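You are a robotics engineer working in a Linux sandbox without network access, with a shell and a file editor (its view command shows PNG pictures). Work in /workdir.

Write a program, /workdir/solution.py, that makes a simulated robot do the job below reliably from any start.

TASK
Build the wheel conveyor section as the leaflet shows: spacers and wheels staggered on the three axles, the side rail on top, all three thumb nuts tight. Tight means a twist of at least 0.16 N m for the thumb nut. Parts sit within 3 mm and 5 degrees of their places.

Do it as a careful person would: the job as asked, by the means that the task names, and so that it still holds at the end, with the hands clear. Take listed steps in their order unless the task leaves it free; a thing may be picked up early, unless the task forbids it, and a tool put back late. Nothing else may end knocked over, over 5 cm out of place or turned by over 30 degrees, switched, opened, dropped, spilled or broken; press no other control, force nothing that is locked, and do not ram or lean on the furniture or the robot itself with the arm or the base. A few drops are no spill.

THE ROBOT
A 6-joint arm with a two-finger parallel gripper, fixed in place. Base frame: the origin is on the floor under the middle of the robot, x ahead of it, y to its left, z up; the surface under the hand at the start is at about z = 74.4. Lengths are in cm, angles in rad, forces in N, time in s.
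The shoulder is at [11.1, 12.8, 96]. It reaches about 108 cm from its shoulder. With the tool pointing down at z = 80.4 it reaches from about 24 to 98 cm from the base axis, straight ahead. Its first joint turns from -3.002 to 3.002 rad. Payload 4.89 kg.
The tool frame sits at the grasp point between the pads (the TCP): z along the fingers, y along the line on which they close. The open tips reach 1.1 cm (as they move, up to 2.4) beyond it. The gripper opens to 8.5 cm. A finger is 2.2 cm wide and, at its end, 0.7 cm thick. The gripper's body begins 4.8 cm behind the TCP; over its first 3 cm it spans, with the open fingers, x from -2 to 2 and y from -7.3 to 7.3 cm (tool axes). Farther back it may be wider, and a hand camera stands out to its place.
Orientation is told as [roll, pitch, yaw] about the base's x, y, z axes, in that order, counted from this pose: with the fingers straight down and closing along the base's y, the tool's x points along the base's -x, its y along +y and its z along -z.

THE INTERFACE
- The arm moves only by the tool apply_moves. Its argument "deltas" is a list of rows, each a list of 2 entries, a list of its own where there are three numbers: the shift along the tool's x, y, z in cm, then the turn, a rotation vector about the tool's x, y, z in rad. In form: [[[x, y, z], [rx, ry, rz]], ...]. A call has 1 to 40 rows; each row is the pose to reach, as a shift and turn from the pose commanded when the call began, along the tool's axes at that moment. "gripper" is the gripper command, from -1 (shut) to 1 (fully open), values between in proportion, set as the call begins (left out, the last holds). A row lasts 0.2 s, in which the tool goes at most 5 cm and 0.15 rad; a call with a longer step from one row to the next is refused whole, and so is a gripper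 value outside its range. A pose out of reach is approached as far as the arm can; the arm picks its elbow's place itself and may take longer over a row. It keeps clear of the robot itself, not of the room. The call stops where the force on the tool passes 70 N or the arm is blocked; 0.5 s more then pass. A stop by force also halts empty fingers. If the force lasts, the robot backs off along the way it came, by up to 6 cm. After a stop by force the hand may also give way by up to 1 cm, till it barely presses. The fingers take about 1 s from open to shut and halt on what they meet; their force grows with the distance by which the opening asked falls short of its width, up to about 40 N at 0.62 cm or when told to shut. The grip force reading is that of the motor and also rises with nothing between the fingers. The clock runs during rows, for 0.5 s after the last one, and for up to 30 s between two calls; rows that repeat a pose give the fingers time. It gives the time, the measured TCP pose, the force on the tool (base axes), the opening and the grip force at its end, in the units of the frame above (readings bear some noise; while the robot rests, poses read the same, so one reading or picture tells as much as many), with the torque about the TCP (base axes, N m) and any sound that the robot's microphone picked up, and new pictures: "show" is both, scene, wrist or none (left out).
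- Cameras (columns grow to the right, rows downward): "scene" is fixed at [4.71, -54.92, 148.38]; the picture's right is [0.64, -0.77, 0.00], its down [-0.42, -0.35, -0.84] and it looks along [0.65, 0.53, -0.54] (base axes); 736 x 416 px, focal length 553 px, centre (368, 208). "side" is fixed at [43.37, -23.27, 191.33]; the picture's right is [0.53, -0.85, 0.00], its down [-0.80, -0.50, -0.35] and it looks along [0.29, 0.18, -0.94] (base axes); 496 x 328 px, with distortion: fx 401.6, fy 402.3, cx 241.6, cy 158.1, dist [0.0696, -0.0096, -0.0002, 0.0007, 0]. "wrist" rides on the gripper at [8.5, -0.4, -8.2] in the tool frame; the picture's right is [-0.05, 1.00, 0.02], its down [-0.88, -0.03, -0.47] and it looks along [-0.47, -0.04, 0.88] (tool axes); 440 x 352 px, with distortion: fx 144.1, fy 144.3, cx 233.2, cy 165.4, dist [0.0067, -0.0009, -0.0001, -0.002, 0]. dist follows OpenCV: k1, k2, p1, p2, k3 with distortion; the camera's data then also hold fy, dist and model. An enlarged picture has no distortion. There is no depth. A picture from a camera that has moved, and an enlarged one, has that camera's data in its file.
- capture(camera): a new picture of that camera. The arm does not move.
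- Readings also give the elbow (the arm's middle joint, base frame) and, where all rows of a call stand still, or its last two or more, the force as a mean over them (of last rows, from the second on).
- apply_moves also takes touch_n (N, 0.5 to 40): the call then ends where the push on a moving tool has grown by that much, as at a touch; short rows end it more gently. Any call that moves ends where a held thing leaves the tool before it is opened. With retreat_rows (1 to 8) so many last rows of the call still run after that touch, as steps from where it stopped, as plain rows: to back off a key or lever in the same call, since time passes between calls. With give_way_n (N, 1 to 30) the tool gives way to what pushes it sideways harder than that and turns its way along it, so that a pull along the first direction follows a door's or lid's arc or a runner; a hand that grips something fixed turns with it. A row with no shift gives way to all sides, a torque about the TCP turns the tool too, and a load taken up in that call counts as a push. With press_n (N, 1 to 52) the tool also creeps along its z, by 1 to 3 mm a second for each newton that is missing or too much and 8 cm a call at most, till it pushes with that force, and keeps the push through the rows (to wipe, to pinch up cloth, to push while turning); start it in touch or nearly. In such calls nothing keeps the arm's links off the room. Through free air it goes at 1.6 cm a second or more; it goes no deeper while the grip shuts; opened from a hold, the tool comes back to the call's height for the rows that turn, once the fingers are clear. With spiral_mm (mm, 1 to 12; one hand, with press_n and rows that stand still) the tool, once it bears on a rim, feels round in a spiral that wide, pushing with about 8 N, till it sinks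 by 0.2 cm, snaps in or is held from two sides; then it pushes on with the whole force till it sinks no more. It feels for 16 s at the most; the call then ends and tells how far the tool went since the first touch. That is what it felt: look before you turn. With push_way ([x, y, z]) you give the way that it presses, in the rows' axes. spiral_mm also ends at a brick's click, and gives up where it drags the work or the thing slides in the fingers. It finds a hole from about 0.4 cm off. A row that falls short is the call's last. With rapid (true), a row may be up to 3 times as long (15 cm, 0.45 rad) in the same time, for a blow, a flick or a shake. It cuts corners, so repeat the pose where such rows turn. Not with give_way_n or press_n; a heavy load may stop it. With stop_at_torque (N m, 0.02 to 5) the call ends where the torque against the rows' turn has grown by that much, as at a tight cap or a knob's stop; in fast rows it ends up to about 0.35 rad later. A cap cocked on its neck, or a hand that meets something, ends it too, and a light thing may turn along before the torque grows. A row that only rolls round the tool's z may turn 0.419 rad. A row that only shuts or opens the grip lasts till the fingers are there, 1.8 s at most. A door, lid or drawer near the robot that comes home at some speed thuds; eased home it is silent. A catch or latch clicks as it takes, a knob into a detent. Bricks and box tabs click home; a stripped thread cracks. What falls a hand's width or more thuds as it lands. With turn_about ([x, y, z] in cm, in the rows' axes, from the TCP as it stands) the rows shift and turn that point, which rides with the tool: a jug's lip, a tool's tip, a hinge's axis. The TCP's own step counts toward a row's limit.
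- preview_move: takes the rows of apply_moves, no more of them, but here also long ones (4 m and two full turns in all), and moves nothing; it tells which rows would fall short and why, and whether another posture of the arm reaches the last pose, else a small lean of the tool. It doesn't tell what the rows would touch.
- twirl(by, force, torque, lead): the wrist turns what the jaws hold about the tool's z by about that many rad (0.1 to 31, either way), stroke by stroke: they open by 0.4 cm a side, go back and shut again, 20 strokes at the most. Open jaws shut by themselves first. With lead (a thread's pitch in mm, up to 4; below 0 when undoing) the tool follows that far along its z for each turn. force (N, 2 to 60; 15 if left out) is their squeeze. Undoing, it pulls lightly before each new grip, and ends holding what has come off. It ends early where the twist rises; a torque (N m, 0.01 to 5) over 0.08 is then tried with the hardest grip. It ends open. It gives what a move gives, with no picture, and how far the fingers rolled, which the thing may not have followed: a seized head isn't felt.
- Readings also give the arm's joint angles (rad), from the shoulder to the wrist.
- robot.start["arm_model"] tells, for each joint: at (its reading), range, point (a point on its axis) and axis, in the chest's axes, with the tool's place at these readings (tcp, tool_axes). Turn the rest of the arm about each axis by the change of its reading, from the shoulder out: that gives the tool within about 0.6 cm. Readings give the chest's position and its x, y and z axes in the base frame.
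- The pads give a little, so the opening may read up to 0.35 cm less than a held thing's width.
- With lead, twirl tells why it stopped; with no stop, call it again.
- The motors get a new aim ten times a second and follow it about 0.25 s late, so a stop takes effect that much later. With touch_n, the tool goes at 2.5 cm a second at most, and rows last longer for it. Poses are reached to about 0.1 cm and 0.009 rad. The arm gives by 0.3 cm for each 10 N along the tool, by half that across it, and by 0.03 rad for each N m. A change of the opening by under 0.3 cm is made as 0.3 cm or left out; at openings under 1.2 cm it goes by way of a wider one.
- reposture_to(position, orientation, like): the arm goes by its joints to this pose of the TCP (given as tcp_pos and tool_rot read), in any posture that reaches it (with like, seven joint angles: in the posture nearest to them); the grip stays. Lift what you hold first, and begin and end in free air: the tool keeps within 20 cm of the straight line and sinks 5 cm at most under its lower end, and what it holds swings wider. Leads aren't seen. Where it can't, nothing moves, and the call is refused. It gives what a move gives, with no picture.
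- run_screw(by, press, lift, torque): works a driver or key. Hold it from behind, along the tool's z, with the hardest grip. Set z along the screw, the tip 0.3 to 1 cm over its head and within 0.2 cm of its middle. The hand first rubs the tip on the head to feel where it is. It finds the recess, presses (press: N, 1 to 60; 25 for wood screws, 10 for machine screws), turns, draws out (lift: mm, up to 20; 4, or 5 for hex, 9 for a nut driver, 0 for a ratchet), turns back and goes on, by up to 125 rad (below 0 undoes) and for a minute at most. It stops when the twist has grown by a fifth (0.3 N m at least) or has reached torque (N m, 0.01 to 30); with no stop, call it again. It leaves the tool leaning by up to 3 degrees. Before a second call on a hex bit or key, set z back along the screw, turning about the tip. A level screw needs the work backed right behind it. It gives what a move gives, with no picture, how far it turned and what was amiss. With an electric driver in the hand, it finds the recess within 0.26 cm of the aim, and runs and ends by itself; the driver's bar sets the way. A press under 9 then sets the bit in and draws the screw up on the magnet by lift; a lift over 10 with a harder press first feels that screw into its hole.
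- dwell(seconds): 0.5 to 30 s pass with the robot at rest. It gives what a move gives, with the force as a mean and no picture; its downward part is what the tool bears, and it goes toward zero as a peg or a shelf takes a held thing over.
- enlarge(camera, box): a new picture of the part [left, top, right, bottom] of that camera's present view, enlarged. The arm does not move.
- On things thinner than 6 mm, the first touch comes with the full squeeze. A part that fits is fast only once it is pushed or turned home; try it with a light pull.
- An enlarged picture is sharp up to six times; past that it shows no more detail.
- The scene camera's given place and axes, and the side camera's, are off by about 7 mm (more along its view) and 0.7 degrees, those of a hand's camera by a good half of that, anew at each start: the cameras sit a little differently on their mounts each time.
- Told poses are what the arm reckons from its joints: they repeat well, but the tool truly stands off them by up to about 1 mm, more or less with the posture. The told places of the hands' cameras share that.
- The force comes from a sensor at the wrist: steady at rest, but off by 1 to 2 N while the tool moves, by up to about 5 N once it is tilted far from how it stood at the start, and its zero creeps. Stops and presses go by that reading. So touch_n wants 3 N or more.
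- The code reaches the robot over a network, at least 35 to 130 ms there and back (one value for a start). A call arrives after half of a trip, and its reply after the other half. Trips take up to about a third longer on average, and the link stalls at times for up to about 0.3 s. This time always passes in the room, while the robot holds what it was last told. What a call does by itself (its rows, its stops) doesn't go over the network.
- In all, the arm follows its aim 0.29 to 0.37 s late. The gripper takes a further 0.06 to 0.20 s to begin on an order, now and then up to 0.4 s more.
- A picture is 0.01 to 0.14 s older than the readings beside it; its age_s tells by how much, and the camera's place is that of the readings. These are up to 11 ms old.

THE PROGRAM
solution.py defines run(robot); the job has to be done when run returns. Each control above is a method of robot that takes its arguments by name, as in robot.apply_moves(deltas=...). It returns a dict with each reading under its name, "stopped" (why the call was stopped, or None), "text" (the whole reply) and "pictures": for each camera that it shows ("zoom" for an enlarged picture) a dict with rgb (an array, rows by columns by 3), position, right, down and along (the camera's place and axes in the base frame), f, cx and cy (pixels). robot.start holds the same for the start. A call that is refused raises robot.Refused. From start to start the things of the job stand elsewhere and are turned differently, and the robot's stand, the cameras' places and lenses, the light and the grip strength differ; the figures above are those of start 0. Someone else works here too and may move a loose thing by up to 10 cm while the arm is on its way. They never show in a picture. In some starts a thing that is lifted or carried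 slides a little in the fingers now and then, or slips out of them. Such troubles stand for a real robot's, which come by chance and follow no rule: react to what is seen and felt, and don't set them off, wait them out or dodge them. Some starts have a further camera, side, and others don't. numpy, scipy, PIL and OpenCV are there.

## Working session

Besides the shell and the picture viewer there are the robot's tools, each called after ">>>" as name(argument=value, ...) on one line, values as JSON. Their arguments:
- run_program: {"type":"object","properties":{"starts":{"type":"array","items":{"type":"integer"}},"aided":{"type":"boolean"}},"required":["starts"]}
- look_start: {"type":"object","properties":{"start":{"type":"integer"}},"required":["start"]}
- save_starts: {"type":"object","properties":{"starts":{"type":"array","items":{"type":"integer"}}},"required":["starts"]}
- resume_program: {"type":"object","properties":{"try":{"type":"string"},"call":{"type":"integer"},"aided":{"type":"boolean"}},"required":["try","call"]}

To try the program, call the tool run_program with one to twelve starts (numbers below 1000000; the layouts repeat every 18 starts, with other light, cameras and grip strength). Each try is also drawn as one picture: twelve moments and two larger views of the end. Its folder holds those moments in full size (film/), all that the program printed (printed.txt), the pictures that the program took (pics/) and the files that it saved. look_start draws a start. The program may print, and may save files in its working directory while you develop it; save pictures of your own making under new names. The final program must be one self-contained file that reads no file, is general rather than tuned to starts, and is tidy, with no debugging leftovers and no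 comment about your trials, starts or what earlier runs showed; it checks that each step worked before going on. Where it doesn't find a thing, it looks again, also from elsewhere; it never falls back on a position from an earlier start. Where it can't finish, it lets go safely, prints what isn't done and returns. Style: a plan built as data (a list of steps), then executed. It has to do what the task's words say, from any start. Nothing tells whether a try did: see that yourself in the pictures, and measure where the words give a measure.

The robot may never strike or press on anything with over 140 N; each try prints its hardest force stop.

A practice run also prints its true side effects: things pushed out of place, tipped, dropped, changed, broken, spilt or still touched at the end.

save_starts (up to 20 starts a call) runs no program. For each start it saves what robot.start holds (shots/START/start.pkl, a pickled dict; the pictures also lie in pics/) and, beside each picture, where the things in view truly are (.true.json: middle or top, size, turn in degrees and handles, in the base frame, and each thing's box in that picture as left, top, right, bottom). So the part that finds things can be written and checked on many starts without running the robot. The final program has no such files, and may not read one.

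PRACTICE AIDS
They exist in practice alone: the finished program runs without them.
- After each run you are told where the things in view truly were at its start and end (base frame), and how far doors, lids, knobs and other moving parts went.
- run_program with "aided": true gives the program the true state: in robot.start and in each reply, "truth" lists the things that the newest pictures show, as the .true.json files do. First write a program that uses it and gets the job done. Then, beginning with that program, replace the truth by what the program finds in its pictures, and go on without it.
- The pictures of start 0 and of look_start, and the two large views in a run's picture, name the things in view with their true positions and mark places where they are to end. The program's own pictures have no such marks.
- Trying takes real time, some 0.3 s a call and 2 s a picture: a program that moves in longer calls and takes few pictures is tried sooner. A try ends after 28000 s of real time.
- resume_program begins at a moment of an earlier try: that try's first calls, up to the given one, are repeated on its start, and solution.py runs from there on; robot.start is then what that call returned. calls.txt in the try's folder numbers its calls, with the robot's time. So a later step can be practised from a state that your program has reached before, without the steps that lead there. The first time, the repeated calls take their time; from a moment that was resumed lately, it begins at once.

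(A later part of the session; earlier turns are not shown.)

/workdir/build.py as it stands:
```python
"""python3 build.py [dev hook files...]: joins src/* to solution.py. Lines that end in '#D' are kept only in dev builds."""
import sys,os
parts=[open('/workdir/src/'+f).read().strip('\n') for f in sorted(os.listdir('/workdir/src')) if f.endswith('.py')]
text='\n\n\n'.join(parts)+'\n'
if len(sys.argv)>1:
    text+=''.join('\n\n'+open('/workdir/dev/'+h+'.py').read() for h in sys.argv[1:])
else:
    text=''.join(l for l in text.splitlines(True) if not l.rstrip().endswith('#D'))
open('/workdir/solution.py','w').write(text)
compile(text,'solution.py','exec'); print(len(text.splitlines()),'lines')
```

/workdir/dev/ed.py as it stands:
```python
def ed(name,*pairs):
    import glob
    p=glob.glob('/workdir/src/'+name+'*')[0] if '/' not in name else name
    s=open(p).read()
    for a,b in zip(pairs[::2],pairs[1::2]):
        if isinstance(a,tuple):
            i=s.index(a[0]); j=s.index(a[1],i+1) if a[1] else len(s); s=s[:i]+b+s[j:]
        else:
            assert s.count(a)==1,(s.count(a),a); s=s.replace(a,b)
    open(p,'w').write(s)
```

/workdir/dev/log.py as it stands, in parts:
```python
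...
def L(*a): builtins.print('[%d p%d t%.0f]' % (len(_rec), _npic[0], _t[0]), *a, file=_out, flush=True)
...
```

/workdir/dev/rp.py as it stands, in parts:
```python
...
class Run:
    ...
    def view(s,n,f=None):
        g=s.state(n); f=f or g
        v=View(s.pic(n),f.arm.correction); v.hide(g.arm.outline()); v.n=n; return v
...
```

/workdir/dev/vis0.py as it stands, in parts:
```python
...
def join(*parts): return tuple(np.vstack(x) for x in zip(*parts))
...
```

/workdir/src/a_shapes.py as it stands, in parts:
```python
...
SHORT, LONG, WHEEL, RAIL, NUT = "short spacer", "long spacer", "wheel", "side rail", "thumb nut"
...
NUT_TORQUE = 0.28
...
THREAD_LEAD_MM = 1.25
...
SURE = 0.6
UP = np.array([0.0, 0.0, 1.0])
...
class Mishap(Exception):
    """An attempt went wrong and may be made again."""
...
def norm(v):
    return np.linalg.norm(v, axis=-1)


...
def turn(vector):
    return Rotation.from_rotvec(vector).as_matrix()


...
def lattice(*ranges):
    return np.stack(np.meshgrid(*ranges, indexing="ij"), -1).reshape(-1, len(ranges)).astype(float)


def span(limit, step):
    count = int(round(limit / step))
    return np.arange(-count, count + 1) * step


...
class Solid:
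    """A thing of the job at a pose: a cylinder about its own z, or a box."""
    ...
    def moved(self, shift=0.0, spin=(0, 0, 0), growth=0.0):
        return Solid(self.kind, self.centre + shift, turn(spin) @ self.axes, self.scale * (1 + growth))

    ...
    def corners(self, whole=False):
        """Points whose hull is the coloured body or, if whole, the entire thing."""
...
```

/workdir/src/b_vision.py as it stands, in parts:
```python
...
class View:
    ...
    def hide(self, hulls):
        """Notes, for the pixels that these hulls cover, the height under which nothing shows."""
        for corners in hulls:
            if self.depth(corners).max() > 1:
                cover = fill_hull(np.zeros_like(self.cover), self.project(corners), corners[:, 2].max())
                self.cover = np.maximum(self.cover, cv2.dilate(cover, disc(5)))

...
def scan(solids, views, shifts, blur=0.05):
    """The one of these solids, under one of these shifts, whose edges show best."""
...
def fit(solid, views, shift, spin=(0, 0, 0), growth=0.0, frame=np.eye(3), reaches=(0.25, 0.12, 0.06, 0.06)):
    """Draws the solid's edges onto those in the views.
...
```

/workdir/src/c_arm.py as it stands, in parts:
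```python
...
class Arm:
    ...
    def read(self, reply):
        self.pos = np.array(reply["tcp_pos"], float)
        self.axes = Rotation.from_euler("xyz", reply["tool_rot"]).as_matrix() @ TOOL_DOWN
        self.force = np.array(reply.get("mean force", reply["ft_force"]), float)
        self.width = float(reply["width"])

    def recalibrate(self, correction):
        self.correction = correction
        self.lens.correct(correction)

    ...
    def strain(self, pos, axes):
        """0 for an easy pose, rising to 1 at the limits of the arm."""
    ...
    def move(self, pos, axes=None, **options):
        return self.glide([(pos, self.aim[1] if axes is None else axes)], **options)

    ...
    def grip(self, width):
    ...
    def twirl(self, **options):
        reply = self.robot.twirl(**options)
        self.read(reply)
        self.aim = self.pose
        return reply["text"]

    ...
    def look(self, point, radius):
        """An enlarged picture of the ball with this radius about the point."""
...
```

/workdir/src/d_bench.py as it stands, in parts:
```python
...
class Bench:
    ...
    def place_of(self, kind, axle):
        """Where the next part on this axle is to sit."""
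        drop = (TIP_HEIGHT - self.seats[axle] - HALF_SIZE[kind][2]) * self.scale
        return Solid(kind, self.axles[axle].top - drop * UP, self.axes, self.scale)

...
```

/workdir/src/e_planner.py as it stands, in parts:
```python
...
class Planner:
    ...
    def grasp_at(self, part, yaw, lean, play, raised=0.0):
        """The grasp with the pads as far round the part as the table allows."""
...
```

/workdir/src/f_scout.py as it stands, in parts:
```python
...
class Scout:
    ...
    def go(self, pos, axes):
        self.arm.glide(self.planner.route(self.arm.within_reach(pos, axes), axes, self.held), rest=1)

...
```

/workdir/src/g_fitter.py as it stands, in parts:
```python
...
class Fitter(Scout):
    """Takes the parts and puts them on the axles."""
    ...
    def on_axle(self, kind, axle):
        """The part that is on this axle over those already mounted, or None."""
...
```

>>> run_program(starts=[18,19])

```text
start 18: the program ran to its end; ended at 1230 s after 539 calls; force stops 0; side effects: none; picture: runs/012_start18/film.png
truly, at the start (base frame, cm): short spacer middle [47.8, -8.2, 75.1], turned -64.0 degrees; skate wheel middle [72.4, -14.2, 75.2], turned 131.0 degrees; long spacer middle [80.2, -14.0, 76.3], turned 65.0 degrees; skate wheel middle [66.6, -5.0, 75.2], turned -138.0 degrees; long spacer middle [86.8, -16.0, 76.3], turned 146.0 degrees; long spacer middle [73.2, -22.8, 76.3], turned 98.0 degrees; skate wheel middle [76.9, 34.8, 75.2], turned -94.0 degrees; long spacer middle [85.3, 11.9, 76.3], turned -8.0 degrees; skate wheel middle [86.6, -34.3, 75.2], turned -83.0 degrees; short spacer middle [84.6, -27.0, 75.1], turned -67.0 degrees; short spacer middle [69.3, 32.7, 75.1], turned -163.0 degrees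; skate wheel middle [73.1, 26.0, 75.2], turned -108.0 degrees; long spacer middle [72.3, -27.1, 76.3], turned 175.0 degrees; skate wheel middle [86.7, -1.1, 75.2], turned 71.0 degrees; long spacer middle [57.0, -11.1, 76.3], turned 59.0 degrees; side rail middle [91.0, 32.2, 75.0], turned 74.0 degrees
truly, at the end (base frame, cm): short spacer middle [79.5, 6.1, 88.5], turned -75.0 degrees; skate wheel middle [79.5, 6.0, 81.8], turned 81.0 degrees; long spacer middle [78.9, -1.3, 82.1], turned 131.0 degrees; skate wheel middle [78.9, -1.4, 84.7], turned -139.0 degrees; long spacer middle [79.5, 6.0, 84.4], turned 150.0 degrees; long spacer middle [80.0, 13.4, 82.1], turned 11.0 degrees; skate wheel middle [79.5, 6.0, 87.1], turned -94.0 degrees; long spacer middle [79.5, 6.0, 79.2], turned -41.0 degrees; skate wheel middle [80.0, 13.5, 84.7], turned -80.0 degrees; short spacer middle [80.0, 13.4, 78.0], turned -81.0 degrees; short spacer middle [78.9, -1.4, 78.0], turned -152.0 degrees; skate wheel middle [80.0, 13.4, 79.5], turned -111.0 degrees; long spacer middle [80.1, 13.4, 87.4], turned 155.0 degrees; skate wheel middle [79.0, -1.4, 79.5], turned -124.0 degrees; long spacer middle [78.9, -1.4, 87.4], turned 64.0 degrees; side rail middle [79.5, 6.0, 89.8], turned 86.0 degrees
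The conveyor section is built and its thumb nuts are tight.

start 19: the program ran to its end; ended at 1441 s after 581 calls; force stops 0; side effects: none; picture: runs/012_start19/film.png
truly, at the start (base frame, cm): short spacer middle [72.3, -38.9, 74.1], turned -64.0 degrees; skate wheel middle [55.9, 3.3, 74.2], turned -108.0 degrees; long spacer middle [66.8, -28.8, 75.4], turned -147.0 degrees; skate wheel middle [55.7, 12.8, 74.2], turned 168.0 degrees; long spacer middle [74.7, 8.0, 75.4], turned 168.0 degrees; long spacer middle [41.4, -4.8, 75.4], turned 21.0 degrees; skate wheel middle [60.7, -41.0, 74.2], turned -128.0 degrees; long spacer middle [66.7, -23.2, 75.4], turned 85.0 degrees; skate wheel middle [77.5, -3.6, 74.2], turned 172.0 degrees; short spacer middle [63.6, -36.5, 74.1], turned 47.0 degrees; short spacer middle [79.1, -41.0, 74.1], turned 31.0 degrees; skate wheel middle [53.9, 40.1, 74.2], turned 67.0 degrees; long spacer middle [50.8, -43.2, 75.4], turned -100.0 degrees; skate wheel middle [79.2, 26.3, 74.2], turned -121.0 degrees; long spacer middle [51.7, -9.0, 75.4], turned -110.0 degrees; side rail middle [82.2, 42.1, 74.0], turned 46.0 degrees
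truly, at the end (base frame, cm): short spacer middle [66.6, 13.2, 77.3], turned -87.0 degrees; skate wheel middle [66.6, 13.1, 78.8], turned -104.0 degrees; long spacer middle [66.6, 13.1, 81.7], turned -145.0 degrees; skate wheel middle [67.5, 5.2, 81.4], turned 176.0 degrees; long spacer middle [67.5, 5.2, 78.5], turned -163.0 degrees; long spacer middle [68.4, -2.9, 87.4], turned 34.0 degrees; skate wheel middle [66.5, 13.1, 84.5], turned -132.0 degrees; long spacer middle [68.4, -2.8, 81.7], turned 46.0 degrees; skate wheel middle [68.4, -2.8, 78.8], turned 157.0 degrees; short spacer middle [68.4, -2.9, 77.3], turned -4.0 degrees; short spacer middle [67.5, 5.2, 88.6], turned -17.0 degrees; skate wheel middle [67.5, 5.1, 87.0], turned 52.0 degrees; long spacer middle [66.6, 13.1, 87.4], turned -106.0 degrees; skate wheel middle [68.4, -2.8, 84.5], turned -121.0 degrees; long spacer middle [67.5, 5.1, 84.2], turned -104.0 degrees; side rail middle [67.5, 5.1, 90.0], turned 97.0 degrees
put a wheel on the right axle (layer 4): the wheel is no longer where it was
set a thumb nut on the right axle: stopped in row 3: the held thing left the tool
The conveyor section is built and its thumb nuts are tight.
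```

View /workdir/runs/012_start19/film.png

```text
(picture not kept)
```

```bash
cd /workdir; sed -n '/side rail on top/,$p' runs/012_start19/log.txt | cut -c1-220 | head -52; tail -qn1 runs/012*/log.txt; grep -h "grip fits" runs/012*/log.txt | awk '{printf "%.2f %.2f %s %s %s %s| ", $6,$7,$8,$9,$10,$11}'
```

```text
[425 p163 t643] STEP put the side rail on top
[425 p163 t643]   choose (<side rail [82.26 42.18 74.01] ax[0. 0. 1.] s1.056 q1.00>, 'yaw 0.69 tilt 0.00', 4.8)
[428 p164 t649]   refit <side rail [82.19 42.18 74.01] ax[0. 0. 1.] s1.056 q1.00>
[430 p165 t653]   refit <side rail [82.2  42.18 74.01] ax[0. 0. 1.] s1.056 q1.00>
[433 p165 t657]   take (<side rail [0.03 0.   1.91] ax[-0.01 -0.   -1.  ] s1.057 q0.00>, 3.16)
[435 p166 t662]    grip fits 0.923728813559322 0.9491525423728814 [ 0.01 -0.    0.01]
[435 p166 t662]   check_grip (<side rail [0.03 0.01 1.91] ax[-0.01 -0.   -1.  ] s1.057 q0.00>, 3.16, 'yaw 1.56 tilt 0.01')
[439 p166 t670]   feel_down (1, array([0., 0., 0.]), array([-0.05, -0.08, -2.32]), array([ 1. ,  1. , -1.9]))
[439 p166 t670]   stroke 2.7240669195189877
[445 p168 t678]   on_axle (4, (array([-0.01, -0.06, -0.19]), 0.85))
[445 p168 t678] STEP set a thumb nut on the right axle
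[445 p168 t678]   choose (<thumb nut [43.29 11.61 74.38] ax[0. 0. 1.] s1.056 q0.97>, 'yaw 0.00 tilt 0.00', 4.5)
[448 p169 t684]   refit <thumb nut [43.25 11.62 74.38] ax[0. 0. 1.] s1.056 q0.98>
[450 p170 t688]   refit <thumb nut [43.27 11.59 74.38] ax[0. 0. 1.] s1.056 q0.99>
[453 p170 t692]    stop stopped in row 3: the held thing left the tool; th [43.15, 11.49, 78.5] [0.6, 1.1, 0.3] 0.0
[453 p170 t692] PRINT set a thumb nut on the right axle: stopped in row 3: the held thing left the tool
[458 p171 t699]   choose (<thumb nut [43.03 11.29 74.38] ax[0. 0. 1.] s1.056 q0.85>, 'yaw 0.00 tilt 0.00', 4.5)
[461 p172 t704]   refit <thumb nut [43.05 11.28 74.38] ax[0. 0. 1.] s1.056 q0.98>
[463 p173 t708]   refit <thumb nut [43.03 11.3  74.38] ax[0. 0. 1.] s1.056 q0.99>
[466 p173 t712]   take (<thumb nut [0.04 0.   1.64] ax[ 0.  0. -1.] s1.052 q0.00>, 2.72)
[468 p174 t716]    grip fits 0.8437195855837601 0.9580558774804201 [-0.02 -0.    0.07]
[468 p174 t716]   check_grip (<thumb nut [0.02 0.03 1.71] ax[-0. -0. -1.] s1.052 q0.00>, 2.72, 'yaw 0.00 tilt 0.00')
[470 p174 t720]   feel_down (1, array([0., 0., 0.]), array([ 0.05,  0.06, -0.51]), array([ 1.7,  1.3, -0.1]))
[475 p176 t724]   on_axle (4, (array([0.04, 0.02, 0.8 ]), 0.95))
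[475 p176 t724] STEP tighten the right thumb nut
[479 p176 t799]    twirl [68.5, -2.75, 94.23] [-0.002, 0.005, -2.845] 4.0 ['chest axes: [[1.0, 0.0, 0.0], [0.0, 1.0, 0.0], [0.0, 0.0, 1.0]]', 'fingers rolled: 18.675', 'strokes: 7']
[484 p178 t808]   on_axle (5, (array([ 0.03, -0.01,  0.43]), 0.99))
[488 p178 t884]    twirl [68.44, -2.77, 93.8] [0.0, -0.002, -2.842] 4.32 ['chest axes: [[1.0, 0.0, 0.0], [0.0, 1.0, 0.0], [0.0, 0.0, 1.0]]', 'fingers rolled: 18.675', 'strokes: 7']
[492 p179 t893]   on_axle (4, (array([0.03, 0.  , 0.03]), 0.96))
[496 p179 t940]    twirl [68.5, -2.8, 93.7] [0.0, -0.005, -0.726] 4.24 ['fingers rolled: 6.51', 'strokes: 5', 'stopped: the twist at the wrist rose to the torque asked for']
[499 p180 t945]   on_axle (3, (array([ 0.02, -0.  , -0.11]), 0.93))
[499 p180 t945] STEP set a thumb nut on the middle axle
[499 p180 t945]   choose (<thumb nut [ 74.32 -30.71  74.38] ax[0. 0. 1.] s1.056 q0.96>, 'yaw 0.00 tilt 0.00', 4.5)
[502 p181 t950]   refit <thumb nut [ 74.33 -30.69  74.38] ax[0. 0. 1.] s1.056 q0.99>
[504 p182 t954]   refit <thumb nut [ 74.3  -30.68  74.38] ax[0. 0. 1.] s1.056 q0.97>
[507 p182 t959]   take (<thumb nut [-0.07  0.    1.64] ax[ 0.  0. -1.] s1.052 q0.00>, 2.96)
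[509 p183 t963]    grip fits 0.9551966334090514 0.9548691835473565 [-0.04 -0.    0.04]
[509 p183 t963]   check_grip (<thumb nut [-0.07  0.02  1.64] ax[ 0.  0. -1.] s1.052 q0.00>, 2.96, 'yaw 0.00 tilt 0.00')
[511 p183 t967]   feel_down (1, array([0., 0., 0.]), array([-0.03,  0.01, -0.48]), array([0. , 0.8, 0.2]))
[516 p185 t972]   on_axle (4, (array([ 0.03, -0.01,  0.81]), 0.98))
[516 p185 t972] STEP tighten the middle thumb nut
[520 p185 t1046]    twirl [67.52, 5.22, 94.42] [0.005, 0.005, -2.842] 4.4 ['chest axes: [[1.0, 0.0, 0.0], [0.0, 1.0, 0.0], [0.0, 0.0, 1.0]]', 'fingers rolled: 18.675', 'strokes: 7']
[525 p187 t1054]   on_axle (5, (array([ 0.03, -0.  ,  0.39]), 0.98))
[529 p187 t1131]    twirl [67.53, 5.18, 93.91] [-0.003, 0.0, -2.845] 4.2 ['chest axes: [[1.0, 0.0, 0.0], [0.0, 1.0, 0.0], [0.0, 0.0, 1.0]]', 'fingers rolled: 18.675', 'strokes: 7']
[533 p188 t1140]   on_axle (4, (array([0.03, 0.  , 0.03]), 0.96))
[537 p188 t1187]    twirl [67.52, 5.23, 93.73] [-0.005, 0.007, 0.192] 4.24 ['fingers rolled: 7.069', 'strokes: 5', 'stopped: the twist at the wrist rose to the torque asked for']
[540 p189 t1190]   on_axle (3, (array([ 0.01,  0.03, -0.11]), 0.95))
[540 p189 t1190] STEP set a thumb nut on the left axle
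[540 p189 t1190]   choose (<thumb nut [ 77.01 -44.93  74.38] ax[0. 0. 1.] s1.056 q0.98>, 'yaw 0.00 tilt 0.00', 4.5)
[543 p190 t1198]   refit <thumb nut [ 76.95 -44.92  74.38] ax[0. 0. 1.] s1.056 q0.96>
[545 p191 t1201]   refit <thumb nut [ 76.94 -44.94  74.38] ax[0. 0. 1.] s1.056 q0.96>
[548 p191 t1206]   take (<thumb nut [-0.01  0.    1.71] ax[ 0.  0. -1.] s1.050 q0.00>, 2.84)
[539 p194 t1230] END real 657 cpu 38
[581 p198 t1441] END real 761 cpu 38
0.96 0.96 [0.02 0.01 0.01] | 0.95 0.95 [0.01 0.01 0.02] | 0.96 0.96 [-0.01 -0. 0. ]| 0.98 0.98 [-0. -0. -0.01] | 0.98 0.99 [-0.04 0. 0.04] | 0.97 0.98 [-0.05 0. 0.03] | 0.95 0.95 [ 0.01 -0. -0.02]| 0.96 0.96 [ 0.06 -0.01 -0.05]| 0.96 0.96 [-0.01 -0. -0.01] | 0.98 0.98 [ 0.02 -0. 0.| 0.99 0.98 [-0.01 -0. -0.02] | 0.97 0.97 [ 0.01 -0. -0.02]| 0.97 0.97 [ 0.02 -0. -0.04]| 0.98 0.98 [0.02 0.01 0.01] | 0.64 0.95 [-0.01 -0.03 -0.04] | 0.93 0.93 [-0. -0. -0.] | 0.92 0.98 [-0. 0.01 0.04] | 0.97 0.97 [-0.01 0. 0.04] | 0.18 0.98 [ 0.01 -0. 0.14]| 0.96 0.96 [ 0.01 0. -0.01]| 0.94 0.95 [-0. -0. -0.03] | 0.48 0.97 [0.05 0.02 0. ]| 0.96 0.96 [-0.01 0. -0. ]| 0.34 0.98 [0.04 0.02 0.02] | 0.98 0.98 [ 0. 0. -0.01]| 0.95 0.95 [ 0.02 0. -0.01]| 0.96 0.96 [ 0.05 0. -0.02]| 0.96 0.96 [ 0.02 -0. -0.03]| 0.72 0.97 [ 0.01 -0.01 0.04]| 0.98 0.98 [ 0.01 0. -0.03]| 0.99 0.99 [ 0.01 0. -0.02]| 0.94 0.94 [ 0.01 0. -0.01]| 0.94 0.99 [-0.04 -0. 0.01] | 0.21 0.95 [ 0.12 0.01 -0.04]| 0.92 0.95 [ 0.01 -0. 0.01]| 0.84 0.96 [-0.02 -0. 0.07] | 0.96 0.95 [-0.04 -0. 0.04] | 0.95 0.95 [-0.05 -0. 0.03] | 
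```

```bash
cd /workdir && cat > dev/resume.py <<'E'
# ---- dev hook: state from a recorded try
def _thaw(x):
    if isinstance(x,dict) and '_solid' in x:
        s=Solid(x['kind'],x['centre'],x['axes'],x['scale']); s.quality=x['quality']; return s
    if isinstance(x,list): return [_thaw(y) for y in x]
    if isinstance(x,dict): return {k:_thaw(y) for k,y in x.items()}
    return x
def resumed(robot, folder, call):
    start, rec, snaps = pickle.load(open('/workdir/runs/%s/rec.pkl' % folder, 'rb'))
    robot.start = dict(start, **robot.start)
    f = Fitter(robot); d = _thaw(snaps[max(k for k in snaps if k <= call)])
    f.bench.__dict__.update(d['bench']); f.arm.recalibrate(d['correction']); f.wanted = Counter(d['wanted']); _F[0] = f
    return f
E
cat > dev/x_torque.py <<'E'
def _run(robot):
    f = resumed(robot, '012_start18', 539); arm, bench = f.arm, f.bench
    def roll(d):
        r = robot.apply_moves(deltas=[[[0, 0, 0], [0, 0, d]]] * 3); arm.read(r); arm.aim = arm.aim[0], arm.aim[1] @ turn([0, 0, d])
        return r['tool_rot'][2], r['moment'][2]
    for axle in range(3):
        g = f.planner.grasp_at(bench.place_of(NUT, axle), bench.facing, 0, 1.0, raised=0.3)
        arm.grip(g.opening); f.go(g.pos + 4 * UP, g.axes); arm.move(g.pos, step=.5); arm.grip(0)
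        out = [roll(0)]
        if axle == 0:
            out += [roll(-.006) for _ in range(22)]
        if axle == 1:
            for _ in range(40):
                out.append(roll(.008 if len(out) < 12 else .03))
                if abs(out[-1][1]) > 1.5: break
        if axle == 2:
            for _ in range(2): L(arm.twirl(by=3, force=20, torque=.28, lead=1.25))
            arm.move(arm.aim[0] + 4 * UP); f.go(g.pos + 4 * UP, g.axes); arm.move(g.pos, step=.5); arm.grip(0)
            out = [roll(0)] + [roll(-.006) for _ in range(22)]
        L('OUT', axle, ' '.join('%.3f:%.2f' % (a - out[0][0], m) for a, m in out))
        arm.grip(g.opening); arm.move(arm.aim[0] + 5 * UP)
E
python3 build.py log resume x_torque
```

```text
1562 lines
```

>>> resume_program(try="012_start18", call=539)

```text
start 18: the program ran to its end; ended at 1421 s after 117 calls; force stops 0; side effects: none; picture: runs/013_start18/film.png
truly, at the start (base frame, cm): short spacer middle [47.8, -8.2, 75.1], turned -64.0 degrees; skate wheel middle [72.4, -14.2, 75.2], turned 131.0 degrees; long spacer middle [80.2, -14.0, 76.3], turned 65.0 degrees; skate wheel middle [66.6, -5.0, 75.2], turned -138.0 degrees; long spacer middle [86.8, -16.0, 76.3], turned 146.0 degrees; long spacer middle [73.2, -22.8, 76.3], turned 98.0 degrees; skate wheel middle [76.9, 34.8, 75.2], turned -94.0 degrees; long spacer middle [85.3, 11.9, 76.3], turned -8.0 degrees; skate wheel middle [86.6, -34.3, 75.2], turned -83.0 degrees; short spacer middle [84.6, -27.0, 75.1], turned -67.0 degrees; short spacer middle [69.3, 32.7, 75.1], turned -163.0 degrees; skate wheel middle [73.1, 26.0, 75.2], turned -108.0 degrees; long spacer middle [72.3, -27.1, 76.3], turned 175.0 degrees; skate wheel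 middle [86.7, -1.1, 75.2], turned 71.0 degrees; long spacer middle [57.0, -11.1, 76.3], turned 59.0 degrees; side rail middle [91.0, 32.2, 75.0], turned 74.0 degrees
truly, at the end (base frame, cm): short spacer middle [79.5, 6.1, 88.5], turned -75.0 degrees; skate wheel middle [79.5, 6.0, 81.8], turned 81.0 degrees; long spacer middle [78.9, -1.3, 82.1], turned 131.0 degrees; skate wheel middle [78.9, -1.4, 84.7], turned -139.0 degrees; long spacer middle [79.5, 6.0, 84.4], turned 150.0 degrees; long spacer middle [80.0, 13.4, 82.1], turned 11.0 degrees; skate wheel middle [79.5, 6.0, 87.1], turned -94.0 degrees; long spacer middle [79.5, 6.0, 79.2], turned -41.0 degrees; skate wheel middle [80.0, 13.5, 84.7], turned -80.0 degrees; short spacer middle [80.0, 13.4, 78.0], turned -81.0 degrees; short spacer middle [78.9, -1.4, 78.0], turned -152.0 degrees; skate wheel middle [80.0, 13.4, 79.5], turned -111.0 degrees; long spacer middle [80.1, 13.4, 87.4], turned 155.0 degrees; skate wheel middle [79.0, -1.4, 79.5], turned -124.0 degrees; long spacer middle [78.9, -1.4, 87.4], turned 64.0 degrees; side rail middle [79.5, 6.0, 89.8], turned 86.0 degrees
```

```bash
cd /workdir; grep -E "OUT|twirl|heard|stop |END" runs/013_start18/log.txt | cut -c1-700
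```

```text
[29 p1 t1272] OUT 0 0.000:-0.01 0.003:-0.19 0.003:-0.18 0.015:-0.20 0.015:-0.18 0.020:-0.19 0.027:-0.18 0.034:-0.18 0.039:-0.19 0.047:-0.19 0.050:-0.19 0.057:-0.19 0.062:-0.19 0.075:-0.20 0.075:-0.20 0.080:-0.20 0.094:-0.18 0.094:-0.17 0.099:-0.19 0.106:-0.19 0.111:-0.19 0.115:-0.18 0.129:-0.18
[77 p1 t1338] OUT 1 0.000:-0.05 -0.007:0.06 -0.012:0.08 -0.024:0.08 -0.031:0.05 -0.038:0.03 -0.044:0.15 -0.047:0.19 -0.061:0.15 -0.066:0.15 -0.080:0.15 -0.083:0.17 -0.115:0.13 -0.138:0.37 -0.164:0.65 -0.185:0.77 -0.211:0.86 -0.248:0.77 -0.279:0.74 -0.309:0.72 -0.342:0.69 -0.370:0.68 -0.403:0.60 -0.429:0.61 -0.464:0.53 -0.492:0.54 -0.527:0.51 -0.556:0.48 -0.588:0.42 -0.622:0.37 -0.646:0.38 -0.680:0.33 -0.712:0.30 -0.740:0.21 -0.775:0.22 -0.805:0.19 -0.836:0.14 -0.869:0.08 -0.895:0.22 -0.920:0.36 -0.942:0.60
[86 p1 t1365]    twirl [80.14, 13.55, 93.66] [-0.004, -0.005, -0.227] 4.0 ['fingers rolled: 0.0', 'strokes: 2', 'stopped: the twist at the wrist rose to the torque asked for']
[87 p1 t1378]    twirl [80.15, 13.53, 93.69] [-0.004, -0.005, -0.395] 4.05 ['fingers rolled: 0.087', 'strokes: 2', 'stopped: the twist at the wrist rose to the torque asked for']
[115 p1 t1418] OUT 2 0.000:0.00 0.003:-0.20 0.007:-0.19 0.010:-0.18 0.023:-0.18 0.023:-0.18 0.030:-0.18 0.035:-0.18 0.041:-0.17 0.049:-0.18 0.052:-0.16 0.065:-0.17 0.066:-0.17 0.073:-0.17 0.077:-0.16 0.084:-0.16 0.091:-0.16 0.096:-0.15 0.103:-0.15 0.108:-0.14 0.115:-0.14 0.118:-0.14 0.127:-0.13
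[117 p1 t1421] END real 105 cpu 1
```

```bash
cd /workdir && cat > dev/x_torque.py <<'E'
def _run(robot):
    f = resumed(robot, '012_start18', 539); arm, bench = f.arm, f.bench
    def roll(d):
        r = robot.apply_moves(deltas=[[[0, 0, 0], [0, 0, d]]] * 3); arm.read(r); arm.aim = arm.aim[0], arm.aim[1] @ turn([0, 0, d])
        return r['tool_rot'][2], r['moment'][2], r['width']
    def show(tag, out): L('OUT', axle, tag, ' '.join('%.2f:%.2f' % (a - y0, m) for a, m, w in out), out[0][2], out[-1][2])
    for axle in range(3):
        g = f.planner.grasp_at(bench.place_of(NUT, axle), bench.facing, 0, 1.0, raised=0.3)
        arm.grip(g.opening); f.go(g.pos + 4 * UP, g.axes); arm.move(g.pos, step=.5); arm.grip(0)
        y0 = roll(0)[0]
        show('undo', [roll(-.05) for _ in range(18)])
        out = []
        for _ in range(45):
            out.append(roll(.05))
            if abs(out[-1][1]) > (.3, .5, .7)[axle]: break
        show('do', out)
        show('undo', [roll(-.05) for _ in range(12)])
        arm.grip(g.opening); arm.move(arm.aim[0] + 5 * UP)
E
python3 build.py log resume x_torque
```

```text
1559 lines
```

>>> resume_program(try="012_start18", call=539)

```text
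start 18: the program ran to its end; ended at 1491 s after 187 calls; force stops 0; side effects: skate nut was turned back after it was tightened; picture: runs/014_start18/film.png
truly, at the start (base frame, cm): short spacer middle [47.8, -8.2, 75.1], turned -64.0 degrees; skate wheel middle [72.4, -14.2, 75.2], turned 131.0 degrees; long spacer middle [80.2, -14.0, 76.3], turned 65.0 degrees; skate wheel middle [66.6, -5.0, 75.2], turned -138.0 degrees; long spacer middle [86.8, -16.0, 76.3], turned 146.0 degrees; long spacer middle [73.2, -22.8, 76.3], turned 98.0 degrees; skate wheel middle [76.9, 34.8, 75.2], turned -94.0 degrees; long spacer middle [85.3, 11.9, 76.3], turned -8.0 degrees; skate wheel middle [86.6, -34.3, 75.2], turned -83.0 degrees; short spacer middle [84.6, -27.0, 75.1], turned -67.0 degrees; short spacer middle [69.3, 32.7, 75.1], turned -163.0 degrees; skate wheel middle [73.1, 26.0, 75.2], turned -108.0 degrees; long spacer middle [72.3, -27.1, 76.3], turned 175.0 degrees; skate wheel middle [86.7, -1.1, 75.2], turned 71.0 degrees; long spacer middle [57.0, -11.1, 76.3], turned 59.0 degrees; side rail middle [91.0, 32.2, 75.0], turned 74.0 degrees
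truly, at the end (base frame, cm): skate wheel middle [79.5, 6.0, 81.8], turned 81.0 degrees; long spacer middle [78.9, -1.3, 82.1], turned 131.0 degrees; skate wheel middle [78.9, -1.4, 84.7], turned -139.0 degrees; long spacer middle [79.5, 6.0, 84.4], turned 150.0 degrees; long spacer middle [80.0, 13.4, 82.1], turned 11.0 degrees; skate wheel middle [79.5, 6.0, 87.1], turned -94.0 degrees; long spacer middle [79.5, 6.0, 79.2], turned -41.0 degrees; skate wheel middle [80.0, 13.5, 84.7], turned -80.0 degrees; skate wheel middle [80.0, 13.4, 79.5], turned -111.0 degrees; long spacer middle [80.1, 13.4, 87.4], turned 155.0 degrees; skate wheel middle [79.0, -1.4, 79.5], turned -124.0 degrees; long spacer middle [78.9, -1.4, 87.4], turned 64.0 degrees; side rail middle [79.5, 6.0, 89.8], turned 86.0 degrees; thumb nut middle [80.0, 13.4, 91.5], turned 17.0 degrees; thumb nut middle [79.5, 6.0, 91.5], turned -3.0 degrees; thumb nut middle [78.9, -1.4, 91.5], turned 78.0 degrees
```

```bash
cd /workdir; grep -E "OUT|twirl|heard|stop |END" runs/014_start18/log.txt | cut -c1-700
```

```text
[25 p1 t1266] OUT 0 undo 0.04:-0.21 0.09:-0.20 0.14:-0.18 0.20:-0.15 0.25:-0.13 0.30:-0.11 0.35:-0.09 0.40:-0.08 0.45:-0.05 0.50:-0.04 0.55:-0.04 0.60:-0.03 0.65:-0.05 0.70:-0.04 0.75:-0.04 0.80:-0.04 0.85:-0.04 0.90:-0.05 2.73 2.73
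[44 p1 t1292] OUT 0 do 0.85:0.00 0.80:0.01 0.75:0.00 0.70:-0.01 0.65:0.00 0.60:0.00 0.55:-0.01 0.50:0.01 0.45:0.02 0.40:0.03 0.35:0.07 0.30:0.09 0.26:0.09 0.21:0.11 0.16:0.14 0.11:0.16 0.06:0.16 0.01:0.16 -0.04:0.38 2.73 2.73
[56 p1 t1308] OUT 0 undo -0.01:-0.20 0.04:-0.20 0.09:-0.18 0.14:-0.17 0.20:-0.15 0.25:-0.11 0.30:-0.11 0.35:-0.08 0.40:-0.07 0.45:-0.04 0.49:-0.04 0.55:-0.05 2.73 2.73
[82 p1 t1346] OUT 1 undo 0.05:-0.21 0.10:-0.20 0.15:-0.16 0.20:-0.14 0.25:-0.13 0.30:-0.09 0.35:-0.08 0.40:-0.05 0.45:-0.04 0.50:-0.04 0.55:-0.05 0.60:-0.04 0.65:-0.04 0.70:-0.04 0.75:-0.04 0.80:-0.05 0.85:-0.04 0.90:-0.04 2.59 2.57
[104 p1 t1376] OUT 1 do 0.85:-0.02 0.80:-0.01 0.75:-0.01 0.70:0.00 0.65:-0.01 0.60:0.00 0.55:0.00 0.50:-0.01 0.46:0.00 0.40:-0.03 0.35:-0.01 0.31:0.03 0.25:0.06 0.20:0.05 0.15:0.09 0.11:0.10 0.06:0.11 0.01:0.15 -0.04:0.18 -0.09:0.20 -0.14:0.19 -0.18:0.75 2.57 2.57
[116 p1 t1392] OUT 1 undo -0.16:-0.21 -0.10:-0.21 -0.06:-0.14 -0.01:-0.17 0.04:-0.12 0.10:-0.14 0.15:-0.12 0.20:-0.09 0.25:-0.07 0.30:-0.05 0.35:-0.05 0.40:-0.04 2.57 2.57
[142 p1 t1430] OUT 2 undo 0.04:-0.19 0.09:-0.17 0.14:-0.15 0.19:-0.10 0.25:-0.02 0.30:-0.09 0.34:-0.08 0.39:-0.06 0.45:-0.04 0.49:-0.02 0.55:-0.03 0.59:-0.03 0.65:-0.04 0.69:-0.03 0.75:-0.04 0.79:-0.04 0.84:-0.03 0.90:-0.03 2.73 2.73
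[173 p1 t1472] OUT 2 do 0.85:0.02 0.80:0.01 0.75:0.02 0.70:0.01 0.65:0.02 0.59:0.01 0.55:0.01 0.50:0.01 0.45:0.02 0.40:0.05 0.35:0.06 0.30:0.08 0.25:0.11 0.20:0.12 0.15:0.14 0.10:0.16 0.05:0.19 0.01:0.16 -0.04:0.29 -0.08:0.62 -0.14:0.58 -0.19:0.50 -0.23:0.46 -0.29:0.37 -0.34:0.29 -0.39:0.27 -0.45:0.21 -0.50:0.15 -0.54:0.14 -0.59:0.52 -0.62:0.74 2.73 2.57
[185 p1 t1488] OUT 2 undo -0.60:-0.19 -0.55:-0.16 -0.51:-0.17 -0.46:-0.13 -0.40:-0.11 -0.36:-0.13 -0.30:-0.09 -0.25:-0.08 -0.21:-0.06 -0.15:-0.05 -0.10:-0.03 -0.06:-0.04 2.57 2.57
[187 p1 t1491] END real 189 cpu 1
```

```bash
cd /workdir && python3 - <<'E'
import sys; sys.path.insert(0,'/workdir/dev')
from ed import ed
ed('a_','NUT_TORQUE = 0.28\n','NUT_TORQUE = 0.3\n')
ed('c_','''        self.width = float(reply["width"])
''','''        self.moment = np.array(reply["moment"], float)
        self.width = float(reply["width"])
''',
('    def twirl(self','    def picture'),'''    def twirl(self, **options):
        """Twirls what is between the fingers. Returns whether it came to a stop."""
        reply = self.robot.twirl(**options)
        self.read(reply)
        self.aim = self.pose
        return "stopped" in reply["text"]

''')
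ed('g_',('        askew = (0, 0','        if part.quality < 0.4'),'''        tilts = [part.moved(spin=angle * arm.axes[:, 1]) for angle in span(0.3, 0.06)]
        slides = lattice(span(1.0, 0.08), [0], np.arange(-0.4, 1.4, 0.2)) @ arm.axes.T
        spin = (0, 0.05, 0.03 if part.kind == RAIL else 0)
        part = max((fit(guess, [view], (0.3, 0.1, 0.3), spin, frame=arm.axes, reaches=(0.1, 0.05, 0.05))
                    for guess in (part, scan(tilts, [view], slides, blur=0.06))), key=lambda found: found.quality)
        L('   grip q', part.quality)  #D
''',
('            view = arm.look(seat.centre, min(','            if part.quality > SURE:\n                return part'),'''            view = arm.look(seat.centre + heights.mean(0), min(heights.max() / 3 + norm(seat.half) + 0.5, 10))
            view.hide([other.corners() for other in bench.mounted])
            part = fit(seat, [view], (0.03, 0.03, 0.1), reaches=(0.1, 0.06, 0.06))
            if part.quality < 0.8:
                higher = fit(scan([seat], [view], heights), [view], (0.05, 0.05, 0.1), (0.05, 0.05, 0))
                part = max(part, higher, key=lambda found: found.quality)
''',
('    def tighten(self','    def recover'),'''    def twist_home(self):
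        """Turns the nut between the fingers till the wrist reads the full twist. Returns whether it did."""
        arm = self.arm
        opening, slack = arm.width, arm.moment[2]
        arm.grip(0.0)
        for _ in range(50):
            pos, axes = arm.aim
            arm.move(pos, axes @ turn([0, 0, 0.02]), step=1.0, rest=1)
            twist = arm.moment[2] - slack
            L('   twist', twist)  #D
            if twist >= NUT_TORQUE or arm.strain(*arm.aim) > 0.9:
                break
        arm.grip(opening)
        return twist >= NUT_TORQUE

    def tighten(self, axle):
        arm, bench = self.arm, self.bench
        seat = bench.place_of(NUT, axle)
        for _ in range(7):
            nut = seat.moved((self.nuts[axle].centre - seat.centre) * UP)
            grasp = self.planner.grasp_at(nut, bench.facing, 0, 1.0, raised=0.3)
            arm.grip(grasp.opening)
            self.go(grasp.pos + 4 * UP, grasp.axes)
            arm.move(grasp.pos, step=0.5, touch_n=7)
            tight = arm.twirl(by=31, force=20, torque=0.25, lead=THREAD_LEAD_MM) and self.twist_home()
            bench.mounted.pop()
            nut = self.on_axle(NUT, axle)
            if nut is None:
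                raise Mishap("the thumb nut is not on the axle")
            self.nuts[axle] = nut
            bench.mounted.append(nut)
            if tight and norm(nut.centre - seat.centre) < 0.3:
                return
        raise Mishap("the thumb nut doesn't run down")

''')
E
python3 build.py log; rm -rf runs/013* runs/014*
```

```text
1539 lines
```

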